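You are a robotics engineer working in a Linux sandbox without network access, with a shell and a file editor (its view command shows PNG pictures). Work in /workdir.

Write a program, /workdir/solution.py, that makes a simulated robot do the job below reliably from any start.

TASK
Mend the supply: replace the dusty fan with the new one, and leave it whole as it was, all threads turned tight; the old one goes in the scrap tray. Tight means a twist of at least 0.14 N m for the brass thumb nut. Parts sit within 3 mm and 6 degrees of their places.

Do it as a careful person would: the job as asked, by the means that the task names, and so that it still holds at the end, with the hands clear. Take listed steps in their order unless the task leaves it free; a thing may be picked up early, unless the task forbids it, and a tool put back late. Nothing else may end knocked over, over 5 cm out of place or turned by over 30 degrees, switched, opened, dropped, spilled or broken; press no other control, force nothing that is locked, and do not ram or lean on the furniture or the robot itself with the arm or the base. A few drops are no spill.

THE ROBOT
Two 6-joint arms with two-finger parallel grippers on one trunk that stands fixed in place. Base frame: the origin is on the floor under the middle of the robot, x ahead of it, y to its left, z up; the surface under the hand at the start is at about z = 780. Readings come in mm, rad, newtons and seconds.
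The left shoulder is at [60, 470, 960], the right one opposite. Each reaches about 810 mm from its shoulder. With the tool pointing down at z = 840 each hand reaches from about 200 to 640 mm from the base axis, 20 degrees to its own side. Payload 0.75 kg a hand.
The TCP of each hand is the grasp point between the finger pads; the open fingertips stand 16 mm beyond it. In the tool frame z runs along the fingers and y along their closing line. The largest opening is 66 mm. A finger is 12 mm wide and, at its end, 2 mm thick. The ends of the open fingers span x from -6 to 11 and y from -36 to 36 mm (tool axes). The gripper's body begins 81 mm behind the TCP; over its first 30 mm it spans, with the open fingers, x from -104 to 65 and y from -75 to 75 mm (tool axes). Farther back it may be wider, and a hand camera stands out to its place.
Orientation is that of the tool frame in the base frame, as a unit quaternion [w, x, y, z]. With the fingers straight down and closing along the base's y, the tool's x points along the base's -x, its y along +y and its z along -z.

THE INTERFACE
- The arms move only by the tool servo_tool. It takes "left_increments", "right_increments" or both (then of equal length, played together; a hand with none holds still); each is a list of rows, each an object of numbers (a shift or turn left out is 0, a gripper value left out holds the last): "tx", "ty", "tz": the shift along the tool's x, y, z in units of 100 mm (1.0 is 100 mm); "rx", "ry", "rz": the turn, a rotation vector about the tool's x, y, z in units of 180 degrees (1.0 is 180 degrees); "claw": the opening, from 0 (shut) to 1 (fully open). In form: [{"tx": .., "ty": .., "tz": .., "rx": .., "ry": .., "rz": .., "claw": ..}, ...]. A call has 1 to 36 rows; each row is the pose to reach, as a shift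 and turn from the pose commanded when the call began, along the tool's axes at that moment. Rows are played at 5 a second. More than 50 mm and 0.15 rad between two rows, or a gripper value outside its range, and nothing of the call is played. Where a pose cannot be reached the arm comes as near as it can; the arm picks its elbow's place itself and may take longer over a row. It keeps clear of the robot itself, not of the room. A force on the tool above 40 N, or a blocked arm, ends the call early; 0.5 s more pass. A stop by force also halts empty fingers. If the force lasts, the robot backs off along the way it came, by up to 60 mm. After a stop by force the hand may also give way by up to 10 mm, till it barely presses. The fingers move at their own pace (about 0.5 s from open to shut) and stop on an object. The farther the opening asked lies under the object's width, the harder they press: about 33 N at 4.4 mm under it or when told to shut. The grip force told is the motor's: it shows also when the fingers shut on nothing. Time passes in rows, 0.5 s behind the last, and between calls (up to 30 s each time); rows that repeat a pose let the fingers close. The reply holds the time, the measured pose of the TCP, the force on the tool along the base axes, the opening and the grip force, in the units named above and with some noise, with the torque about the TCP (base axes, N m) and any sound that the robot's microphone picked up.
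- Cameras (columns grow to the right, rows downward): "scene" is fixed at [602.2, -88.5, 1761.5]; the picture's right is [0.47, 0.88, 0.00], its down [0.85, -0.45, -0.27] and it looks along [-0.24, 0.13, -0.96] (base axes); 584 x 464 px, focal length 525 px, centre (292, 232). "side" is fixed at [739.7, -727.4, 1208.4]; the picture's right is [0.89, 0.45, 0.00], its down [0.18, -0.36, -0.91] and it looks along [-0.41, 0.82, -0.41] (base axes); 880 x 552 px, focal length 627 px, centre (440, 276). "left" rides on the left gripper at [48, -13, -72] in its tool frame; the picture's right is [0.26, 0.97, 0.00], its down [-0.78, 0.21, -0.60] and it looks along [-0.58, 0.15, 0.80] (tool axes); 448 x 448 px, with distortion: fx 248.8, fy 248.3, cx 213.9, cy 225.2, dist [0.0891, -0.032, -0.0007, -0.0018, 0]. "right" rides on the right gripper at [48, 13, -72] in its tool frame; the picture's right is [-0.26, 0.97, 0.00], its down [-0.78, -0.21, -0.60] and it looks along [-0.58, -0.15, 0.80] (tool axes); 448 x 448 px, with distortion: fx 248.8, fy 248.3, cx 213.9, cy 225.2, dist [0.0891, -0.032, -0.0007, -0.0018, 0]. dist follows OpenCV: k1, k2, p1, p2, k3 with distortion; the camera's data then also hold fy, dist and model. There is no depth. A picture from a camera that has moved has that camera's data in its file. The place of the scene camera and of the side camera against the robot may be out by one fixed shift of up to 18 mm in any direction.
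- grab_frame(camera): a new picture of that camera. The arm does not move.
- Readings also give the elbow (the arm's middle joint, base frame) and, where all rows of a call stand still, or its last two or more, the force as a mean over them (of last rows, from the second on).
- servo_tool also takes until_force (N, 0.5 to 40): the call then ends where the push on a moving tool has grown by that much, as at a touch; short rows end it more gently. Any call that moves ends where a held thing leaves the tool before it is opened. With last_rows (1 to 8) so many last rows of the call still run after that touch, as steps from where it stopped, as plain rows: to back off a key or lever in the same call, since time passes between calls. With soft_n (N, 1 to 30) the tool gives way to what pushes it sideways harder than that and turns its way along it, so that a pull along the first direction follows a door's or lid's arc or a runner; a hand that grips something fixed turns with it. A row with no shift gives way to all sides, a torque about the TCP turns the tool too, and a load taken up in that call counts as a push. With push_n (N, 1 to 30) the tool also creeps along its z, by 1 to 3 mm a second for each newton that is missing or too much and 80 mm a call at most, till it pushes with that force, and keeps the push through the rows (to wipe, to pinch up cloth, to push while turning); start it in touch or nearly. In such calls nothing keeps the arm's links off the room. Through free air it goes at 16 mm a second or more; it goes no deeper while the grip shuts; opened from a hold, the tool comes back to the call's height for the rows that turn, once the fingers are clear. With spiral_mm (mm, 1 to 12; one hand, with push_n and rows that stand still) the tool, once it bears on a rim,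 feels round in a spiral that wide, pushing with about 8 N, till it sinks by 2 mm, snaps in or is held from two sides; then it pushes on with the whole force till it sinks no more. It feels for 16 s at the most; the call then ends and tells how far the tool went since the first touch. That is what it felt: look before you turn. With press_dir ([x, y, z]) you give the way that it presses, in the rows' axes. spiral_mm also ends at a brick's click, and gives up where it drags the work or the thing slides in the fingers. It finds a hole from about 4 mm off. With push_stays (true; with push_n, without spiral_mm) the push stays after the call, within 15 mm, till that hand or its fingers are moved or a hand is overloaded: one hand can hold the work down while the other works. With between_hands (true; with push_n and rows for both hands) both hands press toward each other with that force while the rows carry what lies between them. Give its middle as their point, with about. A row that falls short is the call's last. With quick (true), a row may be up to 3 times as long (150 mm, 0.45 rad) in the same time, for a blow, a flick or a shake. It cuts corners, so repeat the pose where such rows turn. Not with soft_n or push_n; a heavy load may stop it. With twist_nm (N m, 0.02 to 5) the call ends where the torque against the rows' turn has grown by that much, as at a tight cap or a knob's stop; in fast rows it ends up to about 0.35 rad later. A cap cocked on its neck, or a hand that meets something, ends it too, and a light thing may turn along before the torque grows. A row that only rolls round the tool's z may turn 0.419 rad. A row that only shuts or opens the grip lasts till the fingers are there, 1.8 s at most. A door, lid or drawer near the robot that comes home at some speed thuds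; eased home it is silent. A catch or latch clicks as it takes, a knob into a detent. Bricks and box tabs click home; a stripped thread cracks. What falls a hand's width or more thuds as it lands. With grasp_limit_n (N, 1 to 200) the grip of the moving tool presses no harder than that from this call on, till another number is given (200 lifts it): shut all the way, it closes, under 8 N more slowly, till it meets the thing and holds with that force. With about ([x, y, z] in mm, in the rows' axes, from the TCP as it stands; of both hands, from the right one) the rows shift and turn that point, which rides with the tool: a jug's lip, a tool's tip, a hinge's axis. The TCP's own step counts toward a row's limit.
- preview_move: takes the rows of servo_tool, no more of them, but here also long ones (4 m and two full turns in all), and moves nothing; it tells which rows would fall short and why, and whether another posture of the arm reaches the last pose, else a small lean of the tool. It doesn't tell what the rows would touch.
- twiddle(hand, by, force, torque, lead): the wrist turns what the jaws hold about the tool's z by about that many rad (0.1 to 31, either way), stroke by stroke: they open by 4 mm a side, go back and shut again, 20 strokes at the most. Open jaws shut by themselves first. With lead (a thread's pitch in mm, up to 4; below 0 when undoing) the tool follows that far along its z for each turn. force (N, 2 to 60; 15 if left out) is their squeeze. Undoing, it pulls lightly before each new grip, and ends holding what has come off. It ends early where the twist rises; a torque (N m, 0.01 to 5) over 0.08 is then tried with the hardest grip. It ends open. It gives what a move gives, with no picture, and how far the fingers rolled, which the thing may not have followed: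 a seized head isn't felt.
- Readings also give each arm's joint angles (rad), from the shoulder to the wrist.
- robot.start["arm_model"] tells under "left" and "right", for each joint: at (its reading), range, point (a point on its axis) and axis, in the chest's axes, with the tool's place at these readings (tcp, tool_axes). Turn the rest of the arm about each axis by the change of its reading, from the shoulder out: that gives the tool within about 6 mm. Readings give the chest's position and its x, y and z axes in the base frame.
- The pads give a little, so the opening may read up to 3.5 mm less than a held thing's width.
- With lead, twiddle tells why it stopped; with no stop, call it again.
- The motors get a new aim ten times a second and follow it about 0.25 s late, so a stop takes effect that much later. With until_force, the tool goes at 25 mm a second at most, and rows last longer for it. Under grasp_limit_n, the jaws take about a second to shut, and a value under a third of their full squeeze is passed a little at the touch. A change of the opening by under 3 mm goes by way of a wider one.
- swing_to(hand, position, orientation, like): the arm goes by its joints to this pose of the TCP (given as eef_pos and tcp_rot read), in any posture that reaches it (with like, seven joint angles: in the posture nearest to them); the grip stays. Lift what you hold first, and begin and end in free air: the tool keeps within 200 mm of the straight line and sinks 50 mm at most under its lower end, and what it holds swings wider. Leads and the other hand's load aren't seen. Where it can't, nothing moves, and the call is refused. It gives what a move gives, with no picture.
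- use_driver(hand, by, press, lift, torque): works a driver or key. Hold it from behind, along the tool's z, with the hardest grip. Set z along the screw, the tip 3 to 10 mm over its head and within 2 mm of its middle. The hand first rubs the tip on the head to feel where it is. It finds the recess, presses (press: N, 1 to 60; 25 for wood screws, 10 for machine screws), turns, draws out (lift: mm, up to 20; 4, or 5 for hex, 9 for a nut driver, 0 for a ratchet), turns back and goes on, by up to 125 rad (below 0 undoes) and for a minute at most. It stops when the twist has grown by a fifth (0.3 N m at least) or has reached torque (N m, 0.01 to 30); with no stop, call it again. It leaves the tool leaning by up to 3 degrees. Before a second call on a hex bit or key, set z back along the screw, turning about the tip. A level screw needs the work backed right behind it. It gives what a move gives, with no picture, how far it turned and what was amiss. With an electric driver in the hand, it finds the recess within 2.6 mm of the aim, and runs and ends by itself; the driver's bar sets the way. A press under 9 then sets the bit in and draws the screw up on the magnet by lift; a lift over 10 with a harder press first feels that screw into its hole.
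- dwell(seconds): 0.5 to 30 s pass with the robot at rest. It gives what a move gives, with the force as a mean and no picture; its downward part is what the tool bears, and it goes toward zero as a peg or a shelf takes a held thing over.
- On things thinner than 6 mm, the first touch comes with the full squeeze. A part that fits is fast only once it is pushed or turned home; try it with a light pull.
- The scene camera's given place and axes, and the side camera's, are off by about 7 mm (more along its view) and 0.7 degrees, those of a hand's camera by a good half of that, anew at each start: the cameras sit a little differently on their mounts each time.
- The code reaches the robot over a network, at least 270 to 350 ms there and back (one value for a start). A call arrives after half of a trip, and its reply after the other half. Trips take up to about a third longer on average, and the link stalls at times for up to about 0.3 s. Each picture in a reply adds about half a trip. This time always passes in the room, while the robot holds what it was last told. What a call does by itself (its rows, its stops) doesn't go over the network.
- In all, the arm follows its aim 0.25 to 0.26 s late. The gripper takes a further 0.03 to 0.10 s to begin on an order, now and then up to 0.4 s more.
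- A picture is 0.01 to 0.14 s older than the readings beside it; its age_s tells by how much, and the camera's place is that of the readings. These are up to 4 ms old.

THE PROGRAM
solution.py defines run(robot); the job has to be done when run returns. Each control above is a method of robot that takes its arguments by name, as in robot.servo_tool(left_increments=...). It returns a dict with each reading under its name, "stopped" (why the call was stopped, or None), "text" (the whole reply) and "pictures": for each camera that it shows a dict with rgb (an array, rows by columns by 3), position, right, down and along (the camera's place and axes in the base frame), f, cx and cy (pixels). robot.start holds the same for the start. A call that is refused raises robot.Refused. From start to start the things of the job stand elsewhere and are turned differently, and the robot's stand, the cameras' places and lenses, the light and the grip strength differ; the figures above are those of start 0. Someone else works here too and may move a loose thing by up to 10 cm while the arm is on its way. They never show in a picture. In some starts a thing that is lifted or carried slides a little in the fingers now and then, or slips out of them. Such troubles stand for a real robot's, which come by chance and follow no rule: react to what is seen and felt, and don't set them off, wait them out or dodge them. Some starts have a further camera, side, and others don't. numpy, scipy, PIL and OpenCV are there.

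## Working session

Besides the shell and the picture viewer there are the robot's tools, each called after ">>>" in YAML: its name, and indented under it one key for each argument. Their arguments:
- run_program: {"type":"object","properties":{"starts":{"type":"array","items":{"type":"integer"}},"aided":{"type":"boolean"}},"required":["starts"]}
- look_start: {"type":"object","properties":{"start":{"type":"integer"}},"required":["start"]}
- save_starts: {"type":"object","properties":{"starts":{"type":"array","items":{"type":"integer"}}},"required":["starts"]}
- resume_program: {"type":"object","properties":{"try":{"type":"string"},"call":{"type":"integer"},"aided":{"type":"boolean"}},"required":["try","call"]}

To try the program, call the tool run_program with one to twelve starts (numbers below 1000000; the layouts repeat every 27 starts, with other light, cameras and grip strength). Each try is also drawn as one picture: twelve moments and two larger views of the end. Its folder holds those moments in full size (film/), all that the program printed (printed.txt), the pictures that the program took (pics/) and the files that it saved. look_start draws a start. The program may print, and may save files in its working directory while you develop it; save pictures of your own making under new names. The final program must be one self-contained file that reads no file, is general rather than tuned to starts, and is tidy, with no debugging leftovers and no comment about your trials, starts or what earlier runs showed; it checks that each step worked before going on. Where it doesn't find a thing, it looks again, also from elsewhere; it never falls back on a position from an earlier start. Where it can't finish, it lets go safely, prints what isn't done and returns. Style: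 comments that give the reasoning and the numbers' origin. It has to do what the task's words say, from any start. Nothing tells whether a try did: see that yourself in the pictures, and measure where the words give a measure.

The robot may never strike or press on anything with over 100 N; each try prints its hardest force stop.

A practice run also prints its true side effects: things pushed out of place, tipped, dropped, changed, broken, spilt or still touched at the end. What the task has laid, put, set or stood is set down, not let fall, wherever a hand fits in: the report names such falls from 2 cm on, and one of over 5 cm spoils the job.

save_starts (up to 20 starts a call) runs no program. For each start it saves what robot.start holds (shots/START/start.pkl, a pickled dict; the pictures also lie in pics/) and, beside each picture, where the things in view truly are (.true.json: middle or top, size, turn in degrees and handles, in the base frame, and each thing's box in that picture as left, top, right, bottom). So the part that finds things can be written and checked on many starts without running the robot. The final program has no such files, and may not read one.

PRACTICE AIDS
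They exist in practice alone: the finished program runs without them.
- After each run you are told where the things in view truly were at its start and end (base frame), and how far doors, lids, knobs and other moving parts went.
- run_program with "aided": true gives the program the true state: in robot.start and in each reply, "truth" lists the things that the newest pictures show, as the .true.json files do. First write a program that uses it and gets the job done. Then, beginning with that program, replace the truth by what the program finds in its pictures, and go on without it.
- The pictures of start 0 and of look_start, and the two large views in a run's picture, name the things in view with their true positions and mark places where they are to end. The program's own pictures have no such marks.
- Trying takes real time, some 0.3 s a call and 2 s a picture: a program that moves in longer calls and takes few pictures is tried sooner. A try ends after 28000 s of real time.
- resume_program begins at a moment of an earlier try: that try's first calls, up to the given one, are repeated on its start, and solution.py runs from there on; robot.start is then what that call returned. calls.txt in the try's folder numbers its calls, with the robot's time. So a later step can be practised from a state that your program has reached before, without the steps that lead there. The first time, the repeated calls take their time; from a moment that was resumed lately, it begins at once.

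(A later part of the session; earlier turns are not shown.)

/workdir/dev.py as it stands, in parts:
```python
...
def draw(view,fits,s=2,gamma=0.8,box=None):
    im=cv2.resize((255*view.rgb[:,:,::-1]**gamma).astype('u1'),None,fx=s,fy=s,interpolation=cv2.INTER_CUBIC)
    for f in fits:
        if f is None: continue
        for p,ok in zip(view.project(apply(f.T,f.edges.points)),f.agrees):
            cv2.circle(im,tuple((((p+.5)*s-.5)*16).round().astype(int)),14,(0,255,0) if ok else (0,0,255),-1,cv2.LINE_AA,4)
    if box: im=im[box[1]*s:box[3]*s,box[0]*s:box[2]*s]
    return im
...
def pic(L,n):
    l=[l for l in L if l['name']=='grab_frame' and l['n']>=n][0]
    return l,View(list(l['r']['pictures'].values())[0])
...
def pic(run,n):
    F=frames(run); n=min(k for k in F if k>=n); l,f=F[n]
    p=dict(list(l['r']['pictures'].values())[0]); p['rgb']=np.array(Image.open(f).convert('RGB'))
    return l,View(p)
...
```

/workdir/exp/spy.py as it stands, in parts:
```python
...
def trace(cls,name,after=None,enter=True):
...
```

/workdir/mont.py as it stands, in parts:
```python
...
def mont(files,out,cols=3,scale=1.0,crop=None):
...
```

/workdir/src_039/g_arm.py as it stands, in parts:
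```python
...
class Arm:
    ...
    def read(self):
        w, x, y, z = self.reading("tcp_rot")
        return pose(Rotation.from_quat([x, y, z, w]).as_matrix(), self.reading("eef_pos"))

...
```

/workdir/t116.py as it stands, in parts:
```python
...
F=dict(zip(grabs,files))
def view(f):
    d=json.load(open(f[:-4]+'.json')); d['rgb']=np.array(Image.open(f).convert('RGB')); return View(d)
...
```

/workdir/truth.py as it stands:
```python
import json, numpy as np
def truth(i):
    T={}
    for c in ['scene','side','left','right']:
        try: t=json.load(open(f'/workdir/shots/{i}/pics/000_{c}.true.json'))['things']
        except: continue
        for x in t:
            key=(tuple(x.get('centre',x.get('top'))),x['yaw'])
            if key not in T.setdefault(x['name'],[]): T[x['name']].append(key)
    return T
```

```bash
cd /workdir && cat src/h_bench.py && cat t115.py t116.py && cat exp/spy.py exp/full.py && cat dev.py
```

```text
# ---------------------------------------------------------------------------------------------
# What lies where, and how a part can be taken from one place to another
# ---------------------------------------------------------------------------------------------

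PADS = np.array([1.0, 0.0, 10.0])       # the middle of where the fingers grip, in the tool's frame
QUARTERS = np.arange(4) * np.pi / 2
ACROSS = QUARTERS[1::2]                 # the hand's turns in which the jaws close along the lid's length
ALL_ROUND = np.radians(np.arange(0, 360, 15))
ASKEW = (QUARTERS[:, None] + np.radians([0, 7, -7, 14, -14])).ravel()   # the open jaws still clear a fan by 4.5 mm


def grasp(kind, yaw, lean=0.0, offset=0.0):
    """The tool's pose in a part's frame, with the pads so many mm along its side from the middle.

    Leaning about the closing line keeps the pads flat on it.  Beyond 40 degrees, the hand rises by
    a mm for each, to keep the fingertips and the camera off the table."""
    along = rot((0, 0, yaw - wrap(yaw, np.pi / 2)))[:2, 0]
    pads = flat(*offset * along, kind.pads + max(abs(lean) - 40, 0), yaw)
    return pads @ DOWN @ pose(rot((0, np.radians(lean), 0))) @ shift(*-PADS)


def hand_points(side, gap):
    """Points on the gripper's body, by its described span, on its camera and, if a gap is given, on
    the fingers."""
    rail = lattice(np.linspace(-30, 30, 5), np.linspace(-75, 75, 9), [-74, -111])
    housing = lattice(np.linspace(-104, -45, 4), [-25, 0, 25], [-86, -111])
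    points = [rail, housing, apply(nominal_mount(side), lattice([-12, 12], [-12, 12], [2, -20]))]
    for solid in finger_solids(gap) if gap else ():
        points += [solid[:8:2] + t * (solid[8::2] - solid[:8:2]) for t in np.linspace(0, 1.2, 7)]
    return np.vstack(points)


def roll_at(arm, T):
    """The angle of the arm's last joint with the tool at T.  It is infinite where the hand is nearly
    in line with the forearm, as that then has to spin for any small move."""
    q = arm.chain.inverse(arm.as_read(arm.leaned(T)), arm.chain.facing(T))
    return np.inf if q is None or q[4] < 0.45 else wrap(q[5])


# A way to take a part and, once that is known, where to put it.  A degree of lean is the unit of cost.
Route = collections.namedtuple("Route", "arm grasp goal cost")


class Part:
    def __init__(self, kind, place=None):
        self.kind = kind
        self.place = place      # where it was last seen lying; None while it is mounted or held
        self.tumbled = False    # it has fallen there, and need not lie level

    @property
    def propped(self):
        """Does it rest on another thing?  The 10 mm allow for the readings' errors."""
        return self.kind.top_at(self.place) > TABLE_Z + self.kind.height + 10


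class Bench:
    """The things of the job, and the table that they stand on."""

    def __init__(self):
        self.supply, self.tray, self.new_fan = Supply(), Part(TRAY), Part(NEW_FAN)
        self.old_fan, self.guard = Part(OLD_FAN), Part(GUARD)
        self.nuts = [Part(NUT) for _ in STUDS]
        self.bare = None                # as bare_table gives it
        self.offset = np.zeros(3)       # from the scene camera's places to the hand camera's

    def loose(self, but=()):
        return [part for part in [self.tray, self.new_fan, self.old_fan, self.guard] + self.nuts
                if part.place is not None and part not in but]

    def keep_off(self, place):
        """Takes a spot of a fan's size off the bare table."""
        x, y = place[:2, 3] - self.offset[:2]
        self.bare = np.minimum(self.bare, np.hypot(MAP_X - x, MAP_Y - y) - 30)

    def in_tray(self, part):
        """A fan's middle cannot be nearer than 20 mm to the tray's rim, unless it lies on it."""
        if part.place is None:
            return False
        x, y, z = (inv(self.tray.place) @ part.place)[:3, 3]
        return within(x, y, *(TRAY.half - 20)) and z < 15

    def room(self, points, but, floor=TABLE_Z):
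        """The least distance from some points to the things that rise above a floor."""
        lid, nuts = self.supply.place, self.supply.nuts
        boxes = [(lid, LID_HALF, 0), (lid @ shift(*SEAT), HALF, self.supply.height)]
        boxes += [(lid @ shift(*stud), *((NUT_RADIUS, 45) if i in nuts else (4, STUD_HEIGHT)))
                  for i, stud in enumerate(STUDS)]
        tray = self.tray.place
        if any(part.place is not None and within(*(inv(tray) @ part.place)[:2, 3], *TRAY_HALF) for part in but):
            # The tray counts as solid, except for a hand that is after a part which has fallen into it.
            boxes += [(tray @ shift(*middle, 0), half, TRAY_HEIGHT) for middle, half in TRAY_WALLS]
            but = but + [self.tray]
        boxes += [(part.place, part.kind.half, part.kind.height) for part in self.loose(but)]
        least = np.full(len(points), np.inf)
        for place, half, top in boxes:
            if place[2, 3] + top > floor + 1:
                local = apply(inv(place), points)
                outside = np.maximum(np.column_stack([np.abs(local[:, :2]) - half, local[:, 2] - top]), 0)
                least = np.minimum(least, np.linalg.norm(outside, axis=1))
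        return least

    def clearance(self, arm, part, place, G, on_table=True):
        """The room (mm) round a hand that has a part at this place by the grasp G; 0 if it cannot
        stand there or cannot rise from there.  The margins allow for the readings' errors."""
        T = place @ G
        if (min(arm.chain.slack(arm.as_read(shift(0, 0, z) @ T)) for z in (0, 30)) < LEAST_SLACK + 6
                or abs(roll_at(arm, T)) > MOST_ROLL - 0.2):
            return 0
        body = apply(T, hand_points(arm.side, None))
        points = apply(T, hand_points(arm.side, part.kind.opening)) if on_table else body
        floor = apply(place, part.kind.solid(0))[:, 2].min()
        grounded = body[:, 2].min() < TABLE_Z + 8 or (on_table and points[:, 2].min() < floor - 3)
        return 0 if grounded else self.room(points, [part], floor).min()

    def takes(self, part, place, arms, most_lean, turns=QUARTERS, offsets=(0,)):
        """The ways to take a part that lies at this place, leaning by up to so many degrees, and
        with the pads so many mm off its middle.  Leaning, jaws that stand askew, a long roll, under
        14 mm of room and a nearly stretched arm each make the hand less exact, and cost for it.
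        With its camera up, the hand's body comes within 16 mm of the table at 40 degrees."""
        leans = np.arange(-most_lean, min(most_lean, 40) + 1, 4)
        for arm, lean, yaw, offset in itertools.product(arms, leans, turns, offsets):
            G = grasp(part.kind, yaw, lean, offset)
            room = self.clearance(arm, part, place, G)
            if room > 3:
                roll, slack = roll_at(arm, place @ G), arm.chain.slack(arm.as_read(place @ G))
                skew = 0 if part.kind.round else np.degrees(abs(wrap(yaw, np.pi / 2)))
                yield Route(arm, G, None, abs(lean) + skew + abs(offset) + (abs(roll) + abs(roll - arm.joints[5])) / 2
                            + 3 * max(14 - room, 0) + 0.5 * max(32 - slack, 0))

    def cheapest(self, part, takes, goals, costs, on_table=True, accept=lambda goal: True):
        """Of the ways to take a part and the goals for it, the pair that costs least; or None.
        Testing a pair takes time, so goals that are plainly out of reach are sorted out first."""
        order, options = np.argsort(costs), []
        for arm, G, _, cost in takes:
            wrists = goals[order, :3, :3] @ arm.chain.wrist(G) + goals[order, :3, 3] + (0, 0, 30)
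            near = np.linalg.norm(wrists - arm.chain.shoulder, axis=1) < arm.chain.span - 2 * LEAST_SLACK
            options += [Route(arm, G, goals[i], cost + costs[i]) for i in order[near][:200]]
        for route in sorted(options, key=lambda route: route.cost)[:1500]:
            if self.clearance(route.arm, part, route.goal, route.grasp, on_table) > 9 and accept(route.goal):
                return route
        return None

    def onto_table(self, part, source, takes, taker, quarters=QUARTERS):
        """A route to a free place where the arm called taker can take the part again, or else as
        far towards that arm as may be.

        Free means 28 mm round the part, for a finger and the map's error.  Best is a place with
        55 mm round it, well within the taker's reach, and near to where the part comes from."""
        free = self.bare[::4, ::4] > part.kind.half[0] + 20
        points = np.column_stack([MAP_X[::4, ::4][free], MAP_Y[::4, ::4][free], np.full(free.sum(), TABLE_Z)])
        points += self.offset
        room = np.minimum(self.room(points, [part]), self.bare[::4, ::4][free] + 10) - part.kind.half[0]
        points, room = points[room > 28], room[room > 28]
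        wrists = points + (0, 0, taker.chain.hand_length + 60)
        slack = taker.chain.span - np.linalg.norm(wrists - taker.chain.shoulder, axis=1)
        costs = (0.7 * np.maximum(45 - slack, 0) + 20 * (slack < 20) + 0.5 * np.maximum(slack - 250, 0)
                 + 0.3 * np.maximum(55 - room, 0) + 0.03 * np.linalg.norm(points - source[:3, 3], axis=1))
        if part not in (self.old_fan, self.new_fan):
            # Nuts and guard keep out of the fans' way: the strip that both arms reach, and the
            # room for a leaning hand.
            costs += 0.1 * np.maximum(130 - np.abs(points[:, 1]), 0)
            for other in self.loose([self.guard] + self.nuts):
                costs += 0.1 * np.maximum(170 - np.linalg.norm(points - other.place[:3, 3], axis=1), 0)
        turns = np.radians([0, 45, -45, 90, -90, 135, -135, 180])
        goals = np.repeat([[flat(0, 0, 0, yaw_of(source) + turn) for turn in turns]], len(points), 0)
        goals[..., :3, 3] = points[:, None]
        costs = costs[:, None] + np.abs(turns)

        def accept(goal):
            """The taker stands upright there or, if it is too far for that, leans 32 degrees at most."""
            far = taker.chain.slack(goal @ shift(0, 0, 60) @ DOWN) < 20
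            return any(take.cost < (45 if far else 5) for take in self.takes(part, goal, [taker], 32 * far, quarters))
        arguments = (part, list(takes), goals.reshape(-1, 4, 4), costs.ravel())
        return self.cheapest(*arguments, accept=accept) or self.cheapest(*arguments)

    def towards(self, part, arms, taker, quarters=QUARTERS):
        """As onto_table, for a part that is lying there.  Where it lies too far out for a square grasp,
        or close beside another thing, it is taken a little askew or off its middle; a nut, in any turn."""
        def route(*ways):
            return self.onto_table(part, part.place, self.takes(part, part.place, arms, *ways), taker, quarters)
        return route(40) or (route(40, ALL_ROUND) if part.kind.round else route(44, ASKEW, (0, 12, -12)))

    def into_tray(self, takes):
        """A route for the old fan; it lies square in the tray's middle if that can be reached, and
        else turned or a little off, which still leaves the fingers room to open."""
        places = list(itertools.product([0, 10, -10], [0, 6, -6], np.radians(np.arange(0, 360, 22.5))))
        goals = np.array([self.tray.place @ flat(x, y, TRAY_FLOOR, turn) for x, y, turn in places])
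        costs = np.array([0.6 * np.hypot(x, y) + 3 * abs(wrap(turn, np.pi / 2)) for x, y, turn in places])
        return self.cheapest(self.old_fan, takes, goals, costs, on_table=False)

    def onto_supply(self, part, takes, point):
        """A route on to the studs, or None.  A nut can go on in any turn, the others in one only."""
        goal = self.supply.place @ shift(point[0], point[1], STUD_HEIGHT)
        routes = [take._replace(goal=goal) for take in takes if part.kind.round
                  or (take.arm.chain.slack(take.arm.as_read(goal @ take.grasp)) > 0
                      and abs(roll_at(take.arm, goal @ take.grasp)) < MOST_ROLL - 0.2)]
        return min(routes, key=lambda route: route.cost, default=None)
import glob,re,numpy as np
rows=[]
for f in sorted(glob.glob('runs/0[123][0-9]_*/trace.txt')):
    T=open(f).read().split('\n')
    for i,l in enumerate(T):
        if l.split()[2:]==['take_off','guard']:
            corr=0; tcp=None; held=[]; g=None
            for m in T[i:i+90]:
                w=m.split()[2:]
                if not w: continue
                if w[0]=='correct': corr+=1
                if w[0]=='lid' and g is None: tcp=float(re.search(r'tcp \[([^\]]*)\]',m).group(1).split()[2])
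                if w[0]=='gripped': g=float(re.search(r'\[([^\]]*)\]',m).group(1).split()[2])
                if w[0]=='held' and g: held.append(float(re.search(r'\[([^\]]*)\]',m).group(1).split()[2]))
                if w[0]=='lay_aside': break
            if len(held)>=3: rows.append((held[0],held[1],held[2],g,corr,f[5:17]))
rows.sort()
for r in rows[:12]+rows[-8:]: print(r)
a=np.array([r[:4] for r in rows]); print(len(a),a.mean(0),a.std(0),(a[:,0]-a[:,3]).mean(),(a[:,0]-a[:,3]).std())
from dev import *
run='040_start237'
calls=[l.split() for l in open(f'runs/{run}/calls.txt')]
grabs=[int(c[0]) for c in calls if len(c)>3 and c[3]=='grab_frame']
files=sorted(f for f in glob.glob(f'runs/{run}/pics/*.png') if not os.path.basename(f).startswith('000_'))
F=dict(zip(grabs,files))
def view(f):
    d=json.load(open(f[:-4]+'.json')); d['rgb']=np.array(Image.open(f).convert('RGB')); return View(d)
class A(Arm):
    def __init__(s): s.side='left'; s.mount=inv(nominal_mount('left')); s.mount_share=0; s.g=66.0; s.held=None
    gap=property(lambda s:s.g)
a=A()
for f in [f'runs/{run}/pics/000_left.png',F[123]]:
    a.calibrate(view(f)); print(a.mount_share,deg(small(nominal_mount('left')@a.mount)))
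a.g=49; a.held=Part(GUARD); a.hold=inv(grasp(GUARD,0))
for n in (145,147,149,153,162,171):
    print(n,Hands.see_held(a,view(F[n])),a.hold[:3,3], deg(small(a.hold@DOWN))[3:])

import pickle,traceback,time,sys
np.set_printoptions(precision=2,suppress=True,linewidth=200)
def deg(v): return np.r_[v[:3],np.degrees(v[3:])]
LOG=[]; DEPTH=[0]; STATE={}
class Spy:
    def __init__(s,robot): s._r=robot; s.start=robot.start; s.Refused=robot.Refused; s.n=0; s.t=0; s.seen={}; STATE['robot']=s
    def __getattr__(s,name):
        def f(**kw):
            r=getattr(s._r,name)(**kw); s.n+=1; s.t=r.get('time_s',s.t)
            q=dict(r); q['pictures']={c:{k:v for k,v in p.items() if k!='rgb'} for c,p in (r.get('pictures') or {}).items()}
            LOG.append(dict(n=s.n,name=name,kw=kw,r=q))
            e=extra(r)
            if name!='grab_frame' and (e or r.get('stopped')): say('!!',name,e)
            return r
        return f
TRACE=open('trace.txt','w')
def say(*a): r=STATE['robot']; print(f'{r.n:4d} {r.t:6.1f}','  '*DEPTH[0],*a,file=TRACE,flush=True)
def extra(r): return [l for l in r['text'].split('\n') if l and not any(l.startswith(k) for k in ('time_s','left_','right_','chest','left joints','right joints'))]
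def tr(*names):
    for l in LOG[::-1]:
        if l['name']=='grab_frame': return [(t['name'][-5:],t.get('centre'),t['yaw'],t.get('tilt')) for t in l['r'].get('truth',[]) if any(n in t['name'] for n in names) and 'centre' in t]
def name_of(x):
    if isinstance(x,Arm): return x.side[0].upper()
    if isinstance(x,Part): return x.kind.name
    if isinstance(x,np.ndarray) and x.shape==(4,4): return str(x[:3,3].round(1))
    if isinstance(x,(int,float,np.floating)): return f'{x:.1f}'
    return ''
def trace(cls,name,after=None,enter=True):
    raw=cls.__dict__[name]; static=isinstance(raw,staticmethod); f=raw.__func__ if static else raw
    def g(*a,**k):
        if enter: say(name,*[name_of(x) for x in a]); DEPTH[0]+=1
        try: out=f(*a,**k)
        except Trouble as e: say('xx',name,e); raise
        finally: DEPTH[0]-=enter
        if after: after(out,*a)
        return out
    setattr(cls,name,staticmethod(g) if static else g)
def keep(**k):
    for l in LOG[::-1]:
        if l['name']=='grab_frame': l.setdefault('fits',[]).append(k); return
def saw_supply(out,job,arm,*a):
    P=inv(job.supply.place)@arm.tool; f=STATE['lid']
    keep(kind='lid',T=f.T,mount=arm.mount,gap=arm.gap,parts=[p.name for p in job.supply.parts],nuts=set(job.supply.nuts),hold=arm.hold if arm.held else None,held=arm.held.kind.name if arm.held else None,score=f.score)
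    say(f'lid {f.score:.2f} tcp',P[:3,3].round(1),f'tilt {tilt_of(P@DOWN):.1f} at',job.supply.place[:2,3].round(0),f'{np.degrees(yaw_of(job.supply.place)):.0f}','err',deg(np.r_[0,0,arm.sag,arm.tilt])[2:5].round(1))
def saw_part(out,job,arm,part,*a):
    f=STATE['part']; keep(kind=part.kind.name,T=f.T,mount=arm.mount,gap=arm.gap,score=f.score)
    say(f'part {part.kind.name} {f.score:.2f} at',part.place[:3,3].round(1),f'{np.degrees(yaw_of(part.place)):.0f} tilt {tilt_of(part.place):.0f} tcp',(inv(part.place)@arm.tool)[:3,3].round(1),'err',deg(np.r_[0,0,arm.sag,arm.tilt])[2:5].round(1),tr(part.kind.name))
def saw_held(out,arm,view):
    f=STATE['part']; keep(kind='held '+arm.held.kind.name,T=f.T,mount=arm.mount,gap=arm.gap,score=f.score)
    say(f'held {f.score:.2f}',len(STATE['all']),arm.hold[:3,3].round(1),'axis',np.degrees(arm.hold[:2,2]).round(1),'gap',arm.gap)
_fits=Kind.fits
def fits(*a,**k):
    for f in _fits(*a,**k): STATE['part']=f; yield f
Kind.fits=fits
_tumbled=Kind.tumbled_fits
def tumbled(*a,**k):
    for f in _tumbled(*a,**k): STATE['part']=f; yield f
Kind.tumbled_fits=tumbled
_refined=Kind.refined
def refined(*a,**k):
    f=_refined(*a,**k); STATE.setdefault('all',[]).append(f); return f
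Kind.refined=refined
_held=Hands.see_held
def held(arm,view):
    STATE['all']=[]; out=_held(arm,view); A=STATE['all']
    STATE['part']=next((f for f in A if np.allclose(f.T,arm.mount@arm.hold)),max(A,key=lambda f:f.score)); return out
Hands.see_held=staticmethod(held)
_round=Hands.right_way_round
def rwr(self,view,T):
    say('label',np.array([likeness(label_print(view,T@flat(0,0,0,y)),self.label) for y in QUARTERS])); return _round(self,view,T)
Hands.right_way_round=rwr
trace(Supply,'fit',lambda out,*a:STATE.update(lid=out),False)
trace(Hands,'see_supply',saw_supply,False); trace(Hands,'see_part',saw_part,False); trace(Hands,'see_held',saw_held,False)
trace(Hands,'align',lambda out,*a:say('aligned'),False)
trace(Job,'nut_height',lambda out,*a:say('nut height',None if out is None else round(out,2),a[0].supply.nuts,f"{STATE['part'].score:.2f}",tr('nut','supply')),False)
trace(Job,'sits',lambda out,job,part,floor,view:say('sits',out,f"{STATE['part'].score:.2f}",deg(small(inv(job.seat(floor))@job.worker.camera@STATE['part'].T))),False)
trace(Arm,'twist',lambda out,arm,*a:say('twist',a,out,f'roll {arm.roll:.2f} gap {arm.gap} M',arm.reading('ft_torque')),False)
trace(Arm,'tap',lambda out,arm,down:say(f'tap {down:.1f} -> {out:.1f}'),False)
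trace(Arm,'correct',lambda out,arm,d,*a:say('correct',deg(d/.85).round(1)),False)
trace(Arm,'move',lambda out,arm,goal,*a:say('move',arm.side[0],goal[:3,3].round(0),'miss',deg(difference(arm.tool,goal)).round(1),f'slack {arm.chain.slack(arm.read):.0f} lead',(arm.lead[:,1]*1000).round().astype(int)),False)
trace(Arm,'roll_to',lambda out,arm,*a:say(f'rolled {arm.roll:.2f} gap {arm.gap} M',arm.reading('ft_torque')),False)
trace(Arm,'grip',lambda out,arm,*a:say('gripped',arm.gap,arm.reading('grip_force'),arm.hold[:3,3].round(1)),False)
trace(Job,'held_on_lid',lambda P,*a:say('on lid',P[:3,3].round(2),'rot',np.degrees(rotvec(flat(0,0,0,0)@P)).round(1) if not a[0].worker.held.kind.round else np.degrees(P[:2,2]).round(1),tr(a[0].worker.held.kind.name)),False)
for n in ('fetch','find','set_down','lay_aside','visit_supply','close_in'): trace(Hands,n)
for n in Job.__dict__:
    if n in ('survey','draw_near','round_nut','take_off_nut','nut_comes_off','put_on_nut','screw_down','take_off','scrap_old_fan','lay_in_tray','make_ready','thread_on','mount','tighten','clear_hands','recover','find_on_supply','pick_up','put_away','slide','push_back','start_nut','comes_away','lift_off','lower_on'): trace(Job,n)
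def spied(main):
    def run(robot):
        try: main(Spy(robot))
        except Exception: traceback.print_exc(file=sys.stdout); traceback.print_exc(file=TRACE)
        finally:
            pickle.dump(LOG,open('log.pkl','wb')); say('END')
    return run
run=spied(lambda robot: Job(robot).mend())
import glob,pickle,cv2,numpy as np,mont
from truth import truth
np.set_printoptions(precision=2,suppress=True,linewidth=200)
def load(upto='y'):
    src=''.join(open(f).read() for f in sorted(glob.glob('/workdir/src/*.py')) if f.split('/')[-1][0]<=upto)
    g={}; exec(compile(src,'src','exec'),g); return g
globals().update({k:v for k,v in load().items() if not k.startswith('__')})
def start(i): return pickle.load(open(f'/workdir/shots/{i}/start.pkl','rb'))
def draw(view,fits,s=2,gamma=0.8,box=None):
    im=cv2.resize((255*view.rgb[:,:,::-1]**gamma).astype('u1'),None,fx=s,fy=s,interpolation=cv2.INTER_CUBIC)
    for f in fits:
        if f is None: continue
        for p,ok in zip(view.project(apply(f.T,f.edges.points)),f.agrees):
            cv2.circle(im,tuple((((p+.5)*s-.5)*16).round().astype(int)),14,(0,255,0) if ok else (0,0,255),-1,cv2.LINE_AA,4)
    if box: im=im[box[1]*s:box[3]*s,box[0]*s:box[2]*s]
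    return im
def deg(v): return np.r_[v[:3],np.degrees(v[3:])]
def rectify(view,T,x0,x1,y0,y1,s=8,z=0,gamma=1):
    X,Y=np.meshgrid(np.arange(x0,x1,1/s),np.arange(y1,y0,-1/s))
    q=view.project(apply(T,np.stack([X,Y,0*X+z],-1))).astype('f4')
    im=cv2.remap((255*view.rgb[:,:,::-1]**gamma).astype('u1'),q,None,cv2.INTER_CUBIC)
    st=5 if s>=10 else 10
    for x in range(-200,201,st):
        cv2.line(im,(int((x-x0)*s),0),(int((x-x0)*s),10),(0,255,0)); cv2.putText(im,str(x),(int((x-x0)*s),22),0,.4,(0,255,0))
        cv2.line(im,(0,int((y1-x)*s)),(10,int((y1-x)*s)),(0,255,0)); cv2.putText(im,str(x),(12,int((y1-x)*s)),0,.4,(0,255,0))
    return im
def log(run): return pickle.load(open(f'/workdir/runs/{run}/log.pkl','rb'))
def pic(L,n):
    l=[l for l in L if l['name']=='grab_frame' and l['n']>=n][0]
    return l,View(list(l['r']['pictures'].values())[0])
def show(run,ns,box=None,s=1,cols=3,gamma=0.8):
    L=log(run) if isinstance(run,str) else run; ims=[]
    for n in ns:
        l,v=pic(L,n); im=draw(v,[],s=s,gamma=gamma,box=box).copy(); cv2.putText(im,str(l['n']),(3,14),0,.5,(0,255,0)); ims.append(im)
    mont.mont(ims,'/workdir/v/m.png',cols,1)

import json,os,functools
from PIL import Image
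@functools.lru_cache(64)
def frames(run):
    """call number -> (log entry, png path)"""
    L=log(run); G=[l for l in L if l['name']=='grab_frame']
    files=sorted(f for f in glob.glob(f'/workdir/runs/{run}/pics/*.png') if not os.path.basename(f).startswith('000_'))
    assert len(files)==len(G),(len(files),len(G))
    return {l['n']:(l,f) for l,f in zip(G,files)}
def pic(run,n):
    F=frames(run); n=min(k for k in F if k>=n); l,f=F[n]
    p=dict(list(l['r']['pictures'].values())[0]); p['rgb']=np.array(Image.open(f).convert('RGB'))
    return l,View(p)
def show(items,box=None,s=1,cols=3,gamma=0.8):
    ims=[]
    for run,n in items:
        l,v=pic(run,n); im=draw(v,[],s=s,gamma=gamma,box=box).copy(); cv2.putText(im,f"{run[-7:]} {l['n']}",(3,14),0,.5,(0,255,0)); ims.append(im)
    mont.mont(ims,'/workdir/v/m.png',cols,1)
KINDS={k.name:k for k in (NUT,GUARD,OLD_FAN,NEW_FAN,TRAY)}
def refit(l,v):
    """the logged fits of a picture, as Fit objects for drawing"""
    out=[]
    for f in l.get('fits',[]):
        fingers=[apply(f['mount'],s) for s in finger_solids(f['gap'])]
        if f['kind']=='lid':
            S=Supply(); S.place=np.eye(4); S.parts=[KINDS[p] for p in f['parts']]; S.nuts=f['nuts']
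            front=fingers+([apply(f['mount']@f['hold'],KINDS[f['held']].solid(1.5))] if f['held'] else [])
            e=S.edges_in(v,f['T'],front)[0]
        else:
            k=KINDS[f['kind'].replace('held ','')]; e=k.edges_from(inv(f['T'])[:3,3]).visible(v,f['T'],v.mask(fingers))
        t,nrm,found=match_edges(v,e,f['T'],1.5)
        out.append(Fit(f['T'],e,found&(np.abs(np.sum((v.project(apply(f['T'],e.points))-t)*nrm,1))<0.8)))
    return out
def showfits(items,box=None,s=2,cols=2,gamma=0.7):
    ims=[]
    for run,n in items:
        l,v=pic(run,n); im=draw(v,refit(l,v),s=s,gamma=gamma,box=box).copy(); cv2.putText(im,f"{run[-7:]} {l['n']}",(3,14),0,.5,(0,255,0)); ims.append(im)
    mont.mont(ims,'/workdir/v/m.png',cols,1)
def share(fit,*groups):
    c=np.isin(fit.edges.group,groups) if groups else np.ones(len(fit.agrees),bool)
    return float(fit.agrees[c].mean()) if c.sum()>=4 else 0.0
Fit.share=share
def rawpic(run,n):
    f=glob.glob(f'/workdir/runs/{run}/pics/{n:03d}_*.png')[0]; d=json.load(open(f[:-4]+'.json')); d['rgb']=np.array(Image.open(f).convert('RGB')); return View(d)
```

```bash
cd /workdir && cat src/e_lid.py && python3 t116.py && ls runs/040_start237 && sed -n 138,200p runs/040_start237/calls.txt | cut -c1-150 && cat runs/040_start237/printed.txt
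```

```text
# ---------------------------------------------------------------------------------------------
# The supply in a hand camera's picture
# ---------------------------------------------------------------------------------------------

SURE = 0.9      # no wrong fit scores this well, so the search can end there


def slot_pattern(view, T, hidden):
    """How well the picture's light and dark match the eight slots (a correlation), if they show.

    The edges alone fit nearly as well one slot further on; the plain lid at both ends tells."""
    x, y = np.meshgrid(np.arange(-72, -8, 3), np.arange(-24, 25, 8))
    pixels = view.project(apply(T, np.stack([x, y, 0 * x], -1))).reshape(-1, 2)
    light = ((x % 6 != 0) | (x < -66) | (x > -24)).ravel()
    seen = view.shows(pixels, hidden)
    if min(np.sum(seen & light), np.sum(seen & ~light)) < 4:
        return None
    return float(np.corrcoef(view.sample(pixels)[seen].sum(1) + 1e-6 * light[seen], light[seen])[0, 1])


class Supply:
    """The supply's lid and what is mounted on it at present."""

    def __init__(self):
        self.place = None           # the lid's middle in the base frame
        self.home = None            # where it belongs
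        self.parts = [OLD_FAN, GUARD]
        self.nuts = {0: NUT_SEATED, 1: NUT_SEATED}      # for each stud that has one, its height over the lid

    @property
    def height(self):
        return sum(part.height for part in self.parts)

    def at(self, point, z, yaw=0.0):
        """The tool's pose, fingers down, over a point of the lid."""
        return self.place @ flat(point[0], point[1], z, yaw) @ DOWN

    def solids_over(self, z, camera):
        """As much of the case and the stack as rises over this height, and so can hide a thing; as
        points in the camera's frame, without those behind it."""
        z -= self.place[2, 3]
        slabs = (-77, 77, 45, z, 0), (-2, 52, 27, max(z, 0), self.height)
        solids = [apply(inv(camera) @ self.place, lattice(np.linspace(x0, x1, 9), np.linspace(-y, y, 7), [z0, z1]))
                  for x0, x1, y, z0, z1 in slabs if z1 > z0 + 3]
        return [solid[solid[:, 2] > 10] for solid in solids if solid[:, 2].max() > 10]

    def edges_in(self, view, T, in_front):
        """The edges that can be seen with the lid at T, and the mask of what hides the lid.
        Nuts, studs and the stack of fan and guard hide 1 mm more than their size."""
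        upright = [drum(stud, NUT_RADIUS + 1, 26, 46) if i in self.nuts else drum(stud, 3, self.height, STUD_HEIGHT)
                   for i, stud in enumerate(STUDS)]
        above = in_front + [apply(T, solid) for solid in upright]
        seat, top, stack = shift(*SEAT), OPENING, []
        if self.parts:
            seat = shift(SEAT[0], 0, self.height - self.parts[-1].height)
            top = self.parts[-1].edges_from(inv(T @ seat)[:3, 3])
            top, stack = top.where(top.points[:, 2] > 0), [apply(T, box(-1, 51, -26, 26, 0, self.height + 1))]
        hidden, top = view.mask(above + stack), top.visible(view, T @ seat, view.mask(above))
        lid = LID.visible(view, T, hidden)
        return lid.joined(top, seat, "top") if len(top.points) >= 20 else lid, hidden

    def refined(self, view, T, in_front):
        """The fit next to T.  The slots alone leave the tilt open, so it is held till the ends are found."""
        for tilt, reaches in ((0.3, (6, 4, 3)), (2, (3, 2, 1.5))):
            edges, hidden = self.edges_in(view, T, in_front)
            fit = fit_edges(view, edges, T, (20, 20, 20, tilt, tilt, 5), reaches=reaches)
            T = fit.T
        pattern = slot_pattern(view, T, hidden)
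        # A few points fit by chance, so a group has its full say only from 30 on.  One slot off, the
        # pattern still correlates by 0.85; cubed, that tells.
        marks = [(mark, min(np.sum(fit.edges.group == group), 30)) for group, mark in fit.marks().items()]
        marks += [] if pattern is None else [(pattern ** 3, 30)]
        # The lid's lines are all alike, so it takes three kinds of them; the top part alone fixes a place.
        if len(marks) + ("top" in fit.marks()) >= 3 and fit.count >= 60:
            shares, weights = np.transpose(marks)
            fit.score = float(np.average(shares, weights=weights))
        return fit

    def fit(self, view, guess, in_front, doubt):
        """The lid in the camera's frame; doubt (mm) is how far it is likely to lie from the guess."""
        best = None
        for reach in (0, doubt, 2 * doubt + 20):
            for T in self.searched(view, guess, in_front, reach) if reach else [guess]:
                fit = self.refined(view, T, in_front)
                best = fit if best is None or fit.score > best.score else best
                if best.score >= SURE:
                    return best
            # The best fit may have slipped by one slot.
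            neighbours = [self.refined(view, best.T @ shift(x, 0, 0), in_front) for x in (-6, 6)]
            best = max([best] + neighbours, key=lambda fit: fit.score)
            if best.score >= SURE:
                break
        return best

    def searched(self, view, guess, in_front, reach):
        """The best places within reach (mm) of the guess, in turn by the lid and by its top part.
        A wide search also allows for 12 degrees of turn and 20 mm of height."""
        edges = self.edges_in(view, guess, in_front)[0]
        turns = np.radians(np.arange(-1, 1.1, 0.25 if reach > 15 else 0.5) * (12 if reach > 15 else 5))
        rises = np.arange(-1, 1.1, 0.25) * min(reach, 20)
        poses = [guess @ shift(*SEAT) @ flat(0, 0, rise, turn) @ shift(*-SEAT) for turn in turns for rise in rises]
        lists = []
        for part, height in ((edges.group != "top", 0), (edges.group == "top", self.height)):
            if part.sum() > 30:
                chart = Chart(view, guess @ shift(0, 0, height), 100 + reach, view.mask(in_front))
                lists.append(chart.search(edges.where(part), poses, reach, 4))
        return [T for rank in zip(*lists) for T in rank]
0.9803921568627451 [ 2.61  5.14  0.64 -0.16  0.11  0.17]
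0.9803921568627451 [ 2.61  5.14  0.64 -0.16  0.11  0.17]
145 True [ 1.32  0.14 15.22] [ 0.18 -0.04  0.11]
147 True [ 1.31  0.14 15.2 ] [ 0.2  -0.08  0.1 ]
149 True [ 1.33  0.14 15.19] [ 0.12 -0.05  0.09]
153 True [ 1.33  0.14 15.19] [ 0.08 -0.04  0.13]
162 True [ 1.73  0.09 13.83] [ 0.78 -0.11  0.18]
171 True [ 1.8   0.12 20.46] [-0.19  0.89 -0.06]
calls.txt
film
film.png
pics
printed.txt
solution.py
138 268.3 s servo_tool
139 268.6 s grab_frame
140 270.5 s servo_tool
141 270.8 s grab_frame
142 272.8 s servo_tool
143 273.1 s grab_frame
144 274.8 s servo_tool
145 275.2 s grab_frame
146 277.8 s servo_tool
147 278.2 s grab_frame
148 280.8 s servo_tool
149 281.2 s grab_frame
150 283.7 s servo_tool
151 286.8 s servo_tool
152 289.5 s servo_tool
153 289.8 s grab_frame
154 292.9 s servo_tool
155 294.5 s servo_tool
156 296.1 s servo_tool
157 297.6 s servo_tool
158 304.4 s servo_tool
159 305.5 s swing_to
160 308.6 s servo_tool
161 311.2 s servo_tool
162 311.6 s grab_frame
163 315.1 s servo_tool
164 316.7 s servo_tool
165 318.4 s servo_tool
166 319.8 s servo_tool
167 326.7 s servo_tool
168 327.8 s swing_to
169 330.1 s servo_tool
170 332.7 s servo_tool
171 333.1 s grab_frame
172 336.3 s servo_tool
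173 337.9 s servo_tool
174 339.6 s servo_tool
175 341.5 s servo_tool
176 342.9 s servo_tool
177 345.6 s servo_tool
178 346.0 s grab_frame
179 349.0 s servo_tool
180 354.0 s servo_tool
181 354.3 s grab_frame
182 359.9 s servo_tool
183 360.2 s grab_frame
184 366.6 s servo_tool
185 367.0 s grab_frame
186 372.1 s servo_tool
187 372.4 s grab_frame
188 376.8 s servo_tool
189 377.1 s grab_frame
190 381.7 s servo_tool
191 383.6 s servo_tool
192 386.2 s servo_tool
193 387.8 s servo_tool
194 388.2 s grab_frame
195 393.6 s servo_tool
196 393.9 s grab_frame
197 400.2 s servo_tool
198 400.5 s grab_frame
199 404.7 s servo_tool
200 405.0 s grab_frame
Trouble at 'take off the guard': the guard is not borne at the height of its place.
Trouble at 'clear the hands': the guard is not borne at the height of its place.
Trouble at 'scrap the old fan': the left hand missed the dusty fan.
Trouble at 'scrap the old fan': the left hand missed the dusty fan.
Trouble at 'scrap the old fan': the left hand missed the dusty fan.
Trouble at 'scrap the old fan': the left hand missed the dusty fan.
Trouble at 'scrap the old fan': the left hand missed the dusty fan.
Trouble at 'scrap the old fan': the left hand missed the dusty fan.
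Trouble at 'scrap the old fan': the left hand missed the dusty fan.
Not done: scrap the old fan, mount the new fan, mount the guard, put on the near nut, put on the far nut, tighten the far nut, tighten the near nut.
```

```bash
cd /workdir && cat src/b_edges.py
```

```text
# ---------------------------------------------------------------------------------------------
# Pictures, and fitting the known edges of a thing to them
# ---------------------------------------------------------------------------------------------

def shades(rgb):
    """Colours without their brightness, so that shadows do not count.  The 0.05 calms the grain in the dark."""
    return rgb / (rgb.sum(-1, keepdims=True) + 0.05)


class View:
    """One picture with its lens, and the camera's pose as the robot gives it."""

    def __init__(self, picture):
        self.rgb = np.asarray(picture["rgb"], np.float32) / 255
        self.height, self.width = self.rgb.shape[:2]
        self.f = np.array([picture["f"], picture.get("fy") or picture["f"]], float)
        self.centre = np.array([picture["cx"], picture["cy"]], float) - 0.5     # counted from a pixel's middle
        dist = picture.get("dist")
        self.dist = np.zeros(5) if dist is None else np.asarray(dist, float)
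        u, _, vt = np.linalg.svd(np.stack([picture[k] for k in ("right", "down", "along")], 1))
        self.given = pose(u @ vt, picture["position"])

    def project(self, points):
        """Pixels of points given in the camera's frame; far outside for what cannot be seen."""
        z = points[..., 2]
        x, y = points[..., 0] / np.maximum(z, 1), points[..., 1] / np.maximum(z, 1)
        k1, k2, p1, p2, k3 = self.dist
        r2 = np.minimum(x * x + y * y, 2.2)     # the lens formula folds back beyond the picture
        gain = 1 + r2 * (k1 + r2 * (k2 + r2 * k3))
        return self.centre + self.f * np.stack([x * gain + 2 * p1 * x * y + p2 * (r2 + 2 * x * x),
                                                y * gain + 2 * p2 * x * y + p1 * (r2 + 2 * y * y)], -1)

    def inside(self, pixels, margin=1.0):
        return np.all((pixels >= margin) & (pixels <= [self.width - 1 - margin, self.height - 1 - margin]), -1)

    def shows(self, pixels, hidden, margin=1.0):
        """Which pixels lie in the picture and not under the mask hidden, if there is one."""
        free = True if hidden is None else self.sample(pixels, hidden.astype(np.float32)) < 0.01
        return self.inside(pixels, margin) & free

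    def sample(self, pixels, image=None):
        """Colours at an array of pixels whose last axis is (column, row)."""
        image = self.rgb if image is None else image
        grid = np.clip(pixels, -1e4, 1e4).astype(np.float32).reshape(pixels.shape[0], -1, 2)
        values = cv2.remap(image, grid, None, cv2.INTER_LINEAR, borderMode=cv2.BORDER_REPLICATE)
        return values.reshape(pixels.shape[:-1] + image.shape[2:])

    def mask(self, solids):
        """The pixels covered by convex solids, each given by points in the camera's frame."""
        covered = np.zeros((self.height, self.width), np.uint8)
        for points in solids:
            hull = cv2.convexHull(np.clip(self.project(points), -3000, 3000).round().astype(np.int32))
            cv2.fillConvexPoly(covered, hull, 1)
        return covered


# How the colour changes across an edge, towards its normal, as weights of red, green and blue.
ANY = np.zeros(3)
LIGHTER = np.ones(3) / np.sqrt(3)
BLUER = unit([-1, 0, 1])
REDDER = unit([0.5, -1, 0])


class Edges:
    """Points on a thing's edges.  Each has the edge's direction, its normal, its contrast, and the
    mm by which the picture's edge may differ from it (rough)."""

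    def __init__(self):
        self.points, self.along, self.across, self.contrast = (np.zeros((0, 3)) for _ in range(4))
        self.group, self.rough = np.zeros(0, "U8"), np.zeros(0)

    def add(self, group, points, along, across, contrast, rough=0.0):
        for name, new in (("points", points), ("along", along), ("across", across), ("contrast", contrast)):
            setattr(self, name, np.vstack([getattr(self, name), np.broadcast_to(new, points.shape)]))
        self.group = np.append(self.group, [group] * len(points))
        self.rough = np.append(self.rough, np.broadcast_to(rough, len(points)))
        return self

    def line(self, group, a, b, across, contrast, step, rough=0.0):
        a, b = np.asarray(a, float), np.asarray(b, float)
        count = max(1, round(norm(b - a) / step))
        part = (np.arange(count)[:, None] + 0.5) / count
        return self.add(group, a + part * (b - a), unit(b - a), across, contrast, rough)

    def circle(self, group, centre, radius, contrast, count, rough=0.3):
        angle = (np.arange(count) + 0.5) * 2 * np.pi / count
        out = np.stack([np.cos(angle), np.sin(angle), 0 * angle], 1)
        return self.add(group, centre + radius * out, np.cross([0, 0, 1], out), out, contrast, rough)

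    def rectangle(self, group, centre, half_x, half_y, contrast, step, corner):
        """Four sides that leave out so many mm at each corner, where they are rounded."""
        x, y = np.eye(3)[:2]
        for out, along, far, half in ((x, y, half_x, half_y), (y, x, half_y, half_x)):
            for side in (-1, 1):
                middle = centre + side * far * out
                self.line(group, middle - (half - corner) * along, middle + (half - corner) * along,
                          side * out, contrast, step, 0.3)
        return self

    def where(self, keep):
        part = Edges()
        for name in vars(part):
            setattr(part, name, getattr(self, name)[keep])
        return part

    def joined(self, other, T, group):
        """These edges with those of another thing that lies at T."""
        R = T[:3, :3].T
        return self.where(slice(None)).add(group, apply(T, other.points), other.along @ R, other.across @ R,
                                           other.contrast, other.rough)

    def in_picture(self, view, T):
        """Pixels and unit normals in the picture, for the thing at T in the camera's frame."""
        points = apply(T, self.points)
        pixels = view.project(points)
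        along = unit(view.project(points + 0.1 * self.along @ T[:3, :3].T) - pixels)
        across = view.project(points + 0.1 * self.across @ T[:3, :3].T) - pixels
        normals = along[:, ::-1] * [1, -1]
        return pixels, normals * np.where(np.sum(normals * across, 1) < 0, -1, 1)[:, None]

    def visible(self, view, T, hidden=None):
        return self.where(view.shows(view.project(apply(T, self.points)), hidden, 3))


def edge_strength(view, edges, pixels, normals, offsets):
    """How well the picture shows each edge, at some offsets (px) along the edge's normal.

    The step in colour is taken over 1.5 px, about the lenses' blur, as a mean over 3 px of the edge."""
    along = normals[:, ::-1] * [1, -1]
    grid = (pixels[:, None, None, None] + offsets[:, None, None, None] * normals[:, None, None, None]
            + np.array([-0.75, 0.75])[:, None, None] * normals[:, None, None, None]
            + np.array([-1.0, 0, 1])[:, None] * along[:, None, None, None])
    colours = view.sample(grid)
    step = colours[:, :, 1].mean(2) - colours[:, :, 0].mean(2)
    drift = colours[:, :, :, 2].mean(2) - colours[:, :, :, 0].mean(2)
    signed = np.einsum("nsc,nc->ns", step, edges.contrast)
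    strength = np.where(edges.contrast.any(1)[:, None], signed, np.linalg.norm(step, axis=2))
    # An edge that runs across the expected one, such as the wood's grain, counts for less.
    return strength - 0.5 * np.linalg.norm(drift, axis=2), strength


def match_edges(view, edges, T, reach, least=0.02):
    """For each point the best edge within reach (px): its pixel, the normal, and if there is one.

    A step under least is the camera's grain.  A parabola through the peak places the edge between pixels."""
    pixels, normals = edges.in_picture(view, T)
    reach = np.broadcast_to(reach, len(pixels))[:, None]
    most = int(2 * reach.max()) + 1
    offsets = np.arange(-most, most + 1) / 2
    quality, strength = edge_strength(view, edges, pixels, normals, offsets)
    before, middle, after = strength[:, :-2], strength[:, 1:-1], strength[:, 2:]
    peaks = (middle >= before) & (middle > after) & (quality[:, 1:-1] > least) & (np.abs(offsets[1:-1]) <= reach)
    score = np.where(peaks, quality[:, 1:-1] / (1 + (offsets[1:-1] / reach) ** 2), 0)
    best = score.argmax(1)
    a, b, c = (v[np.arange(len(best)), best] for v in (before, middle, after))
    offset = offsets[1:-1][best] + 0.25 * (a - c) / np.minimum(a - 2 * b + c, -1e-6)
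    return pixels + offset[:, None] * normals, normals, score.max(1) > 0


class Fit:
    """A fitted pose in the camera's frame, with what speaks for it."""

    def __init__(self, T, edges, agrees):
        self.T, self.edges, self.agrees = T, edges, agrees
        self.score = 0.0        # from 0 to 1; set by whoever knows which edges matter
        self.count = int(agrees.sum())

    def marks(self):
        """For each group of edges that shows, the part of its points that lie on an edge in the picture."""
        groups = {group: self.agrees[self.edges.group == group] for group in np.unique(self.edges.group)}
        return {group: float(agrees.mean()) for group, agrees in groups.items() if len(agrees) >= 5}


def fit_edges(view, edges, T, sigma, hidden=None, reaches=(4, 3, 2, 1.5), prior=None):
    """Moves the pose T till the edges lie on those in the picture.

    sigma (six numbers, mm and degrees, in the thing's own axes) is how far the pose may be from
    the prior; it holds the directions that the visible edges leave open.  The edges are sought
    anew within each of the reaches (px), and four Gauss-Newton steps follow each time."""
    prior = T if prior is None else prior
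    weight = 1 / (np.asarray(sigma, float) * [1, 1, 1, np.pi / 180, np.pi / 180, np.pi / 180]) ** 2
    nudges = [from_small(v) for v in np.eye(6) * 1e-4]
    for reach in reaches:
        seen = edges.visible(view, T, hidden)
        if len(seen.points) < 8:
            return Fit(T, seen, np.zeros(len(seen.points), bool))
        rough = seen.rough * view.f[0] / np.maximum(apply(T, seen.points)[:, 2], 50)
        targets, normals, found = match_edges(view, seen, T, reach + rough)

        def misses(candidate):
            return np.sum((view.project(apply(candidate, seen.points)) - targets) * normals, 1)

        for _ in range(4):
            miss = misses(T)
            slopes = np.stack([misses(T @ nudge) - miss for nudge in nudges], 1) / 1e-4
            # Neighbouring points share their errors, so each counts as good to 1 px at best.
            trust = found / (1 + (miss / (0.3 * reach + rough / 2)) ** 2) / (1 + 3 * rough ** 2)
            information = slopes.T @ (trust[:, None] * slopes) + np.diag(weight)
            T = T @ from_small(-np.linalg.solve(information,
                                                slopes.T @ (trust * miss) + weight * small(inv(prior) @ T)))
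    # A sharp edge is placed to about 0.3 px, so one that is 0.7 px off is another edge.
    return Fit(T, seen, found & (np.abs(misses(T)) < np.hypot(0.7, 1.4 * rough)))


class Chart:
    """A picture redrawn on a plane, for a coarse search: there a thing keeps its shape as it moves."""

    def __init__(self, view, plane, half, hidden=None):
        self.plane, self.eye = plane, inv(plane)[:3, 3]
        self.step = 1.4 * norm(self.eye) / view.f[0]        # mm for a cell, a little over a pixel
        self.middle = int(half / self.step)
        x, y = np.meshgrid(*[np.arange(-self.middle, self.middle + 1) * self.step] * 2)
        pixels = view.project(apply(plane, np.stack([x, y, 0 * x], -1)))
        self.rgb = view.sample(pixels, cv2.GaussianBlur(view.rgb, (0, 0), 0.7))
        self.seen = view.shows(pixels, hidden)
        self.slopes = [cv2.Sobel(self.rgb, cv2.CV_32F, *d, scale=1 / 8) for d in ((1, 0), (0, 1))]
        self.votes = {}

    def cells(self, points):
        """Where points in the plane's frame appear in the chart (column, row)."""
        seen_at = self.eye + (points - self.eye) * (self.eye[2] / (self.eye[2] - points[..., 2:]))
        return seen_at[..., :2] / self.step + self.middle

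    def votes_for(self, direction, contrast):
        """From 0 to 1 for each cell: is there an edge with this normal (in 16ths of a turn) near by?"""
        key = (direction, *contrast)
        if key not in self.votes:
            c, s = np.float32([np.cos(direction * np.pi / 8), np.sin(direction * np.pi / 8)])
            across = c * self.slopes[0] + s * self.slopes[1]
            along = np.linalg.norm(s * self.slopes[0] - c * self.slopes[1], axis=2)
            strength = across @ contrast.astype(np.float32) if contrast.any() else np.linalg.norm(across, axis=2)
            # Beyond the grain (0.025) a strong edge has no more say than a faint one.
            votes = np.clip((strength - along) / (np.abs(strength) + 0.025), 0, 1) * self.seen
            self.votes[key] = (votes + cv2.dilate(votes, np.ones((3, 3)))) / 2
        return self.votes[key]

    def search(self, edges, poses, reach, count=1):
        """Slides the thing from each pose by up to reach (mm) in the plane; the best places first.
        Places within 4 cells of each other lead to the same fit, and count as one."""
        reach, found = int(reach / self.step), []
        for T in poses:
            local = inv(self.plane) @ T
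            points = apply(local, edges.points)
            cells = self.cells(points)
            along, across = (self.cells(points + 0.1 * d @ local[:3, :3].T) - cells
                             for d in (edges.along, edges.across))
            normals = along[:, ::-1] * [1, -1]
            normals *= np.sign(np.sum(normals * across, 1))[:, None]
            directions = np.round(np.arctan2(normals[:, 1], normals[:, 0]) * 8 / np.pi).astype(int) % 16
            total = np.zeros((2 * reach + 1,) * 2, np.float32)
            for (u, v), direction, contrast in zip(cells.round().astype(int), directions, edges.contrast):
                if reach <= min(u, v) and max(u, v) <= 2 * self.middle - reach:
                    total += self.votes_for(direction, contrast)[v - reach:v + reach + 1, u - reach:u + reach + 1]
            scale = self.step * (1 - points[:, 2].mean() / self.eye[2])
            for _ in range(count):
                v, u = np.unravel_index(total.argmax(), total.shape)
                found.append((total[v, u], self.plane @ shift((u - reach) * scale, (v - reach) * scale, 0) @ local))
                cv2.circle(total, (int(u), int(v)), 4, 0, -1)
        found.sort(key=lambda pair: -pair[0])
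        distinct = []
        for _, T in found:
            if all(norm(T[:3, 3] - other[:3, 3]) > 4 * self.step for other in distinct):
                distinct.append(T)
        return distinct[:count]
```

```bash
cd /workdir && cat > t118.py <<'EOF'
from dev import *
import re
exec(open('t116.py').read().split("class A")[0])
ims=[draw(view(F[n]),[],s=2,gamma=0.7,box=(90,60,380,330)) for n in (145,147,149)]
for run in ('039_start223','038_start215'):
    T=open(f'runs/{run}/trace.txt').read().split('\n')
    i=next(i for i,l in enumerate(T) if l.split()[2:]==['take_off','guard'])
    ns=[]
    for m in T[i:i+90]:
        w=m.split()
        if w[2]=='held': ns.append(int(w[0]))
        if w[2]=='lay_aside': break
    print(run,ns)
    ims+=[draw(pic(run,n)[1],[],s=2,gamma=0.7,box=(90,60,380,330)) for n in ns[:3]]
mont.mont(ims,'v/m.png',3,1)
EOF
ls runs | grep -E '^03[89]' | head -30; python3 t118.py
```

```text
038_start210
038_start211
038_start212
038_start213
038_start214
038_start215
038_start216
038_start217
038_start218
038_start220
038_start221
038_start222
039_start223
039_start224
039_start225
039_start226
039_start227
039_start228
039_start229
039_start230
039_start231
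039_start232
039_start233
039_start234
039_start223 [131, 133, 135]
038_start215 [150, 152, 154]
```

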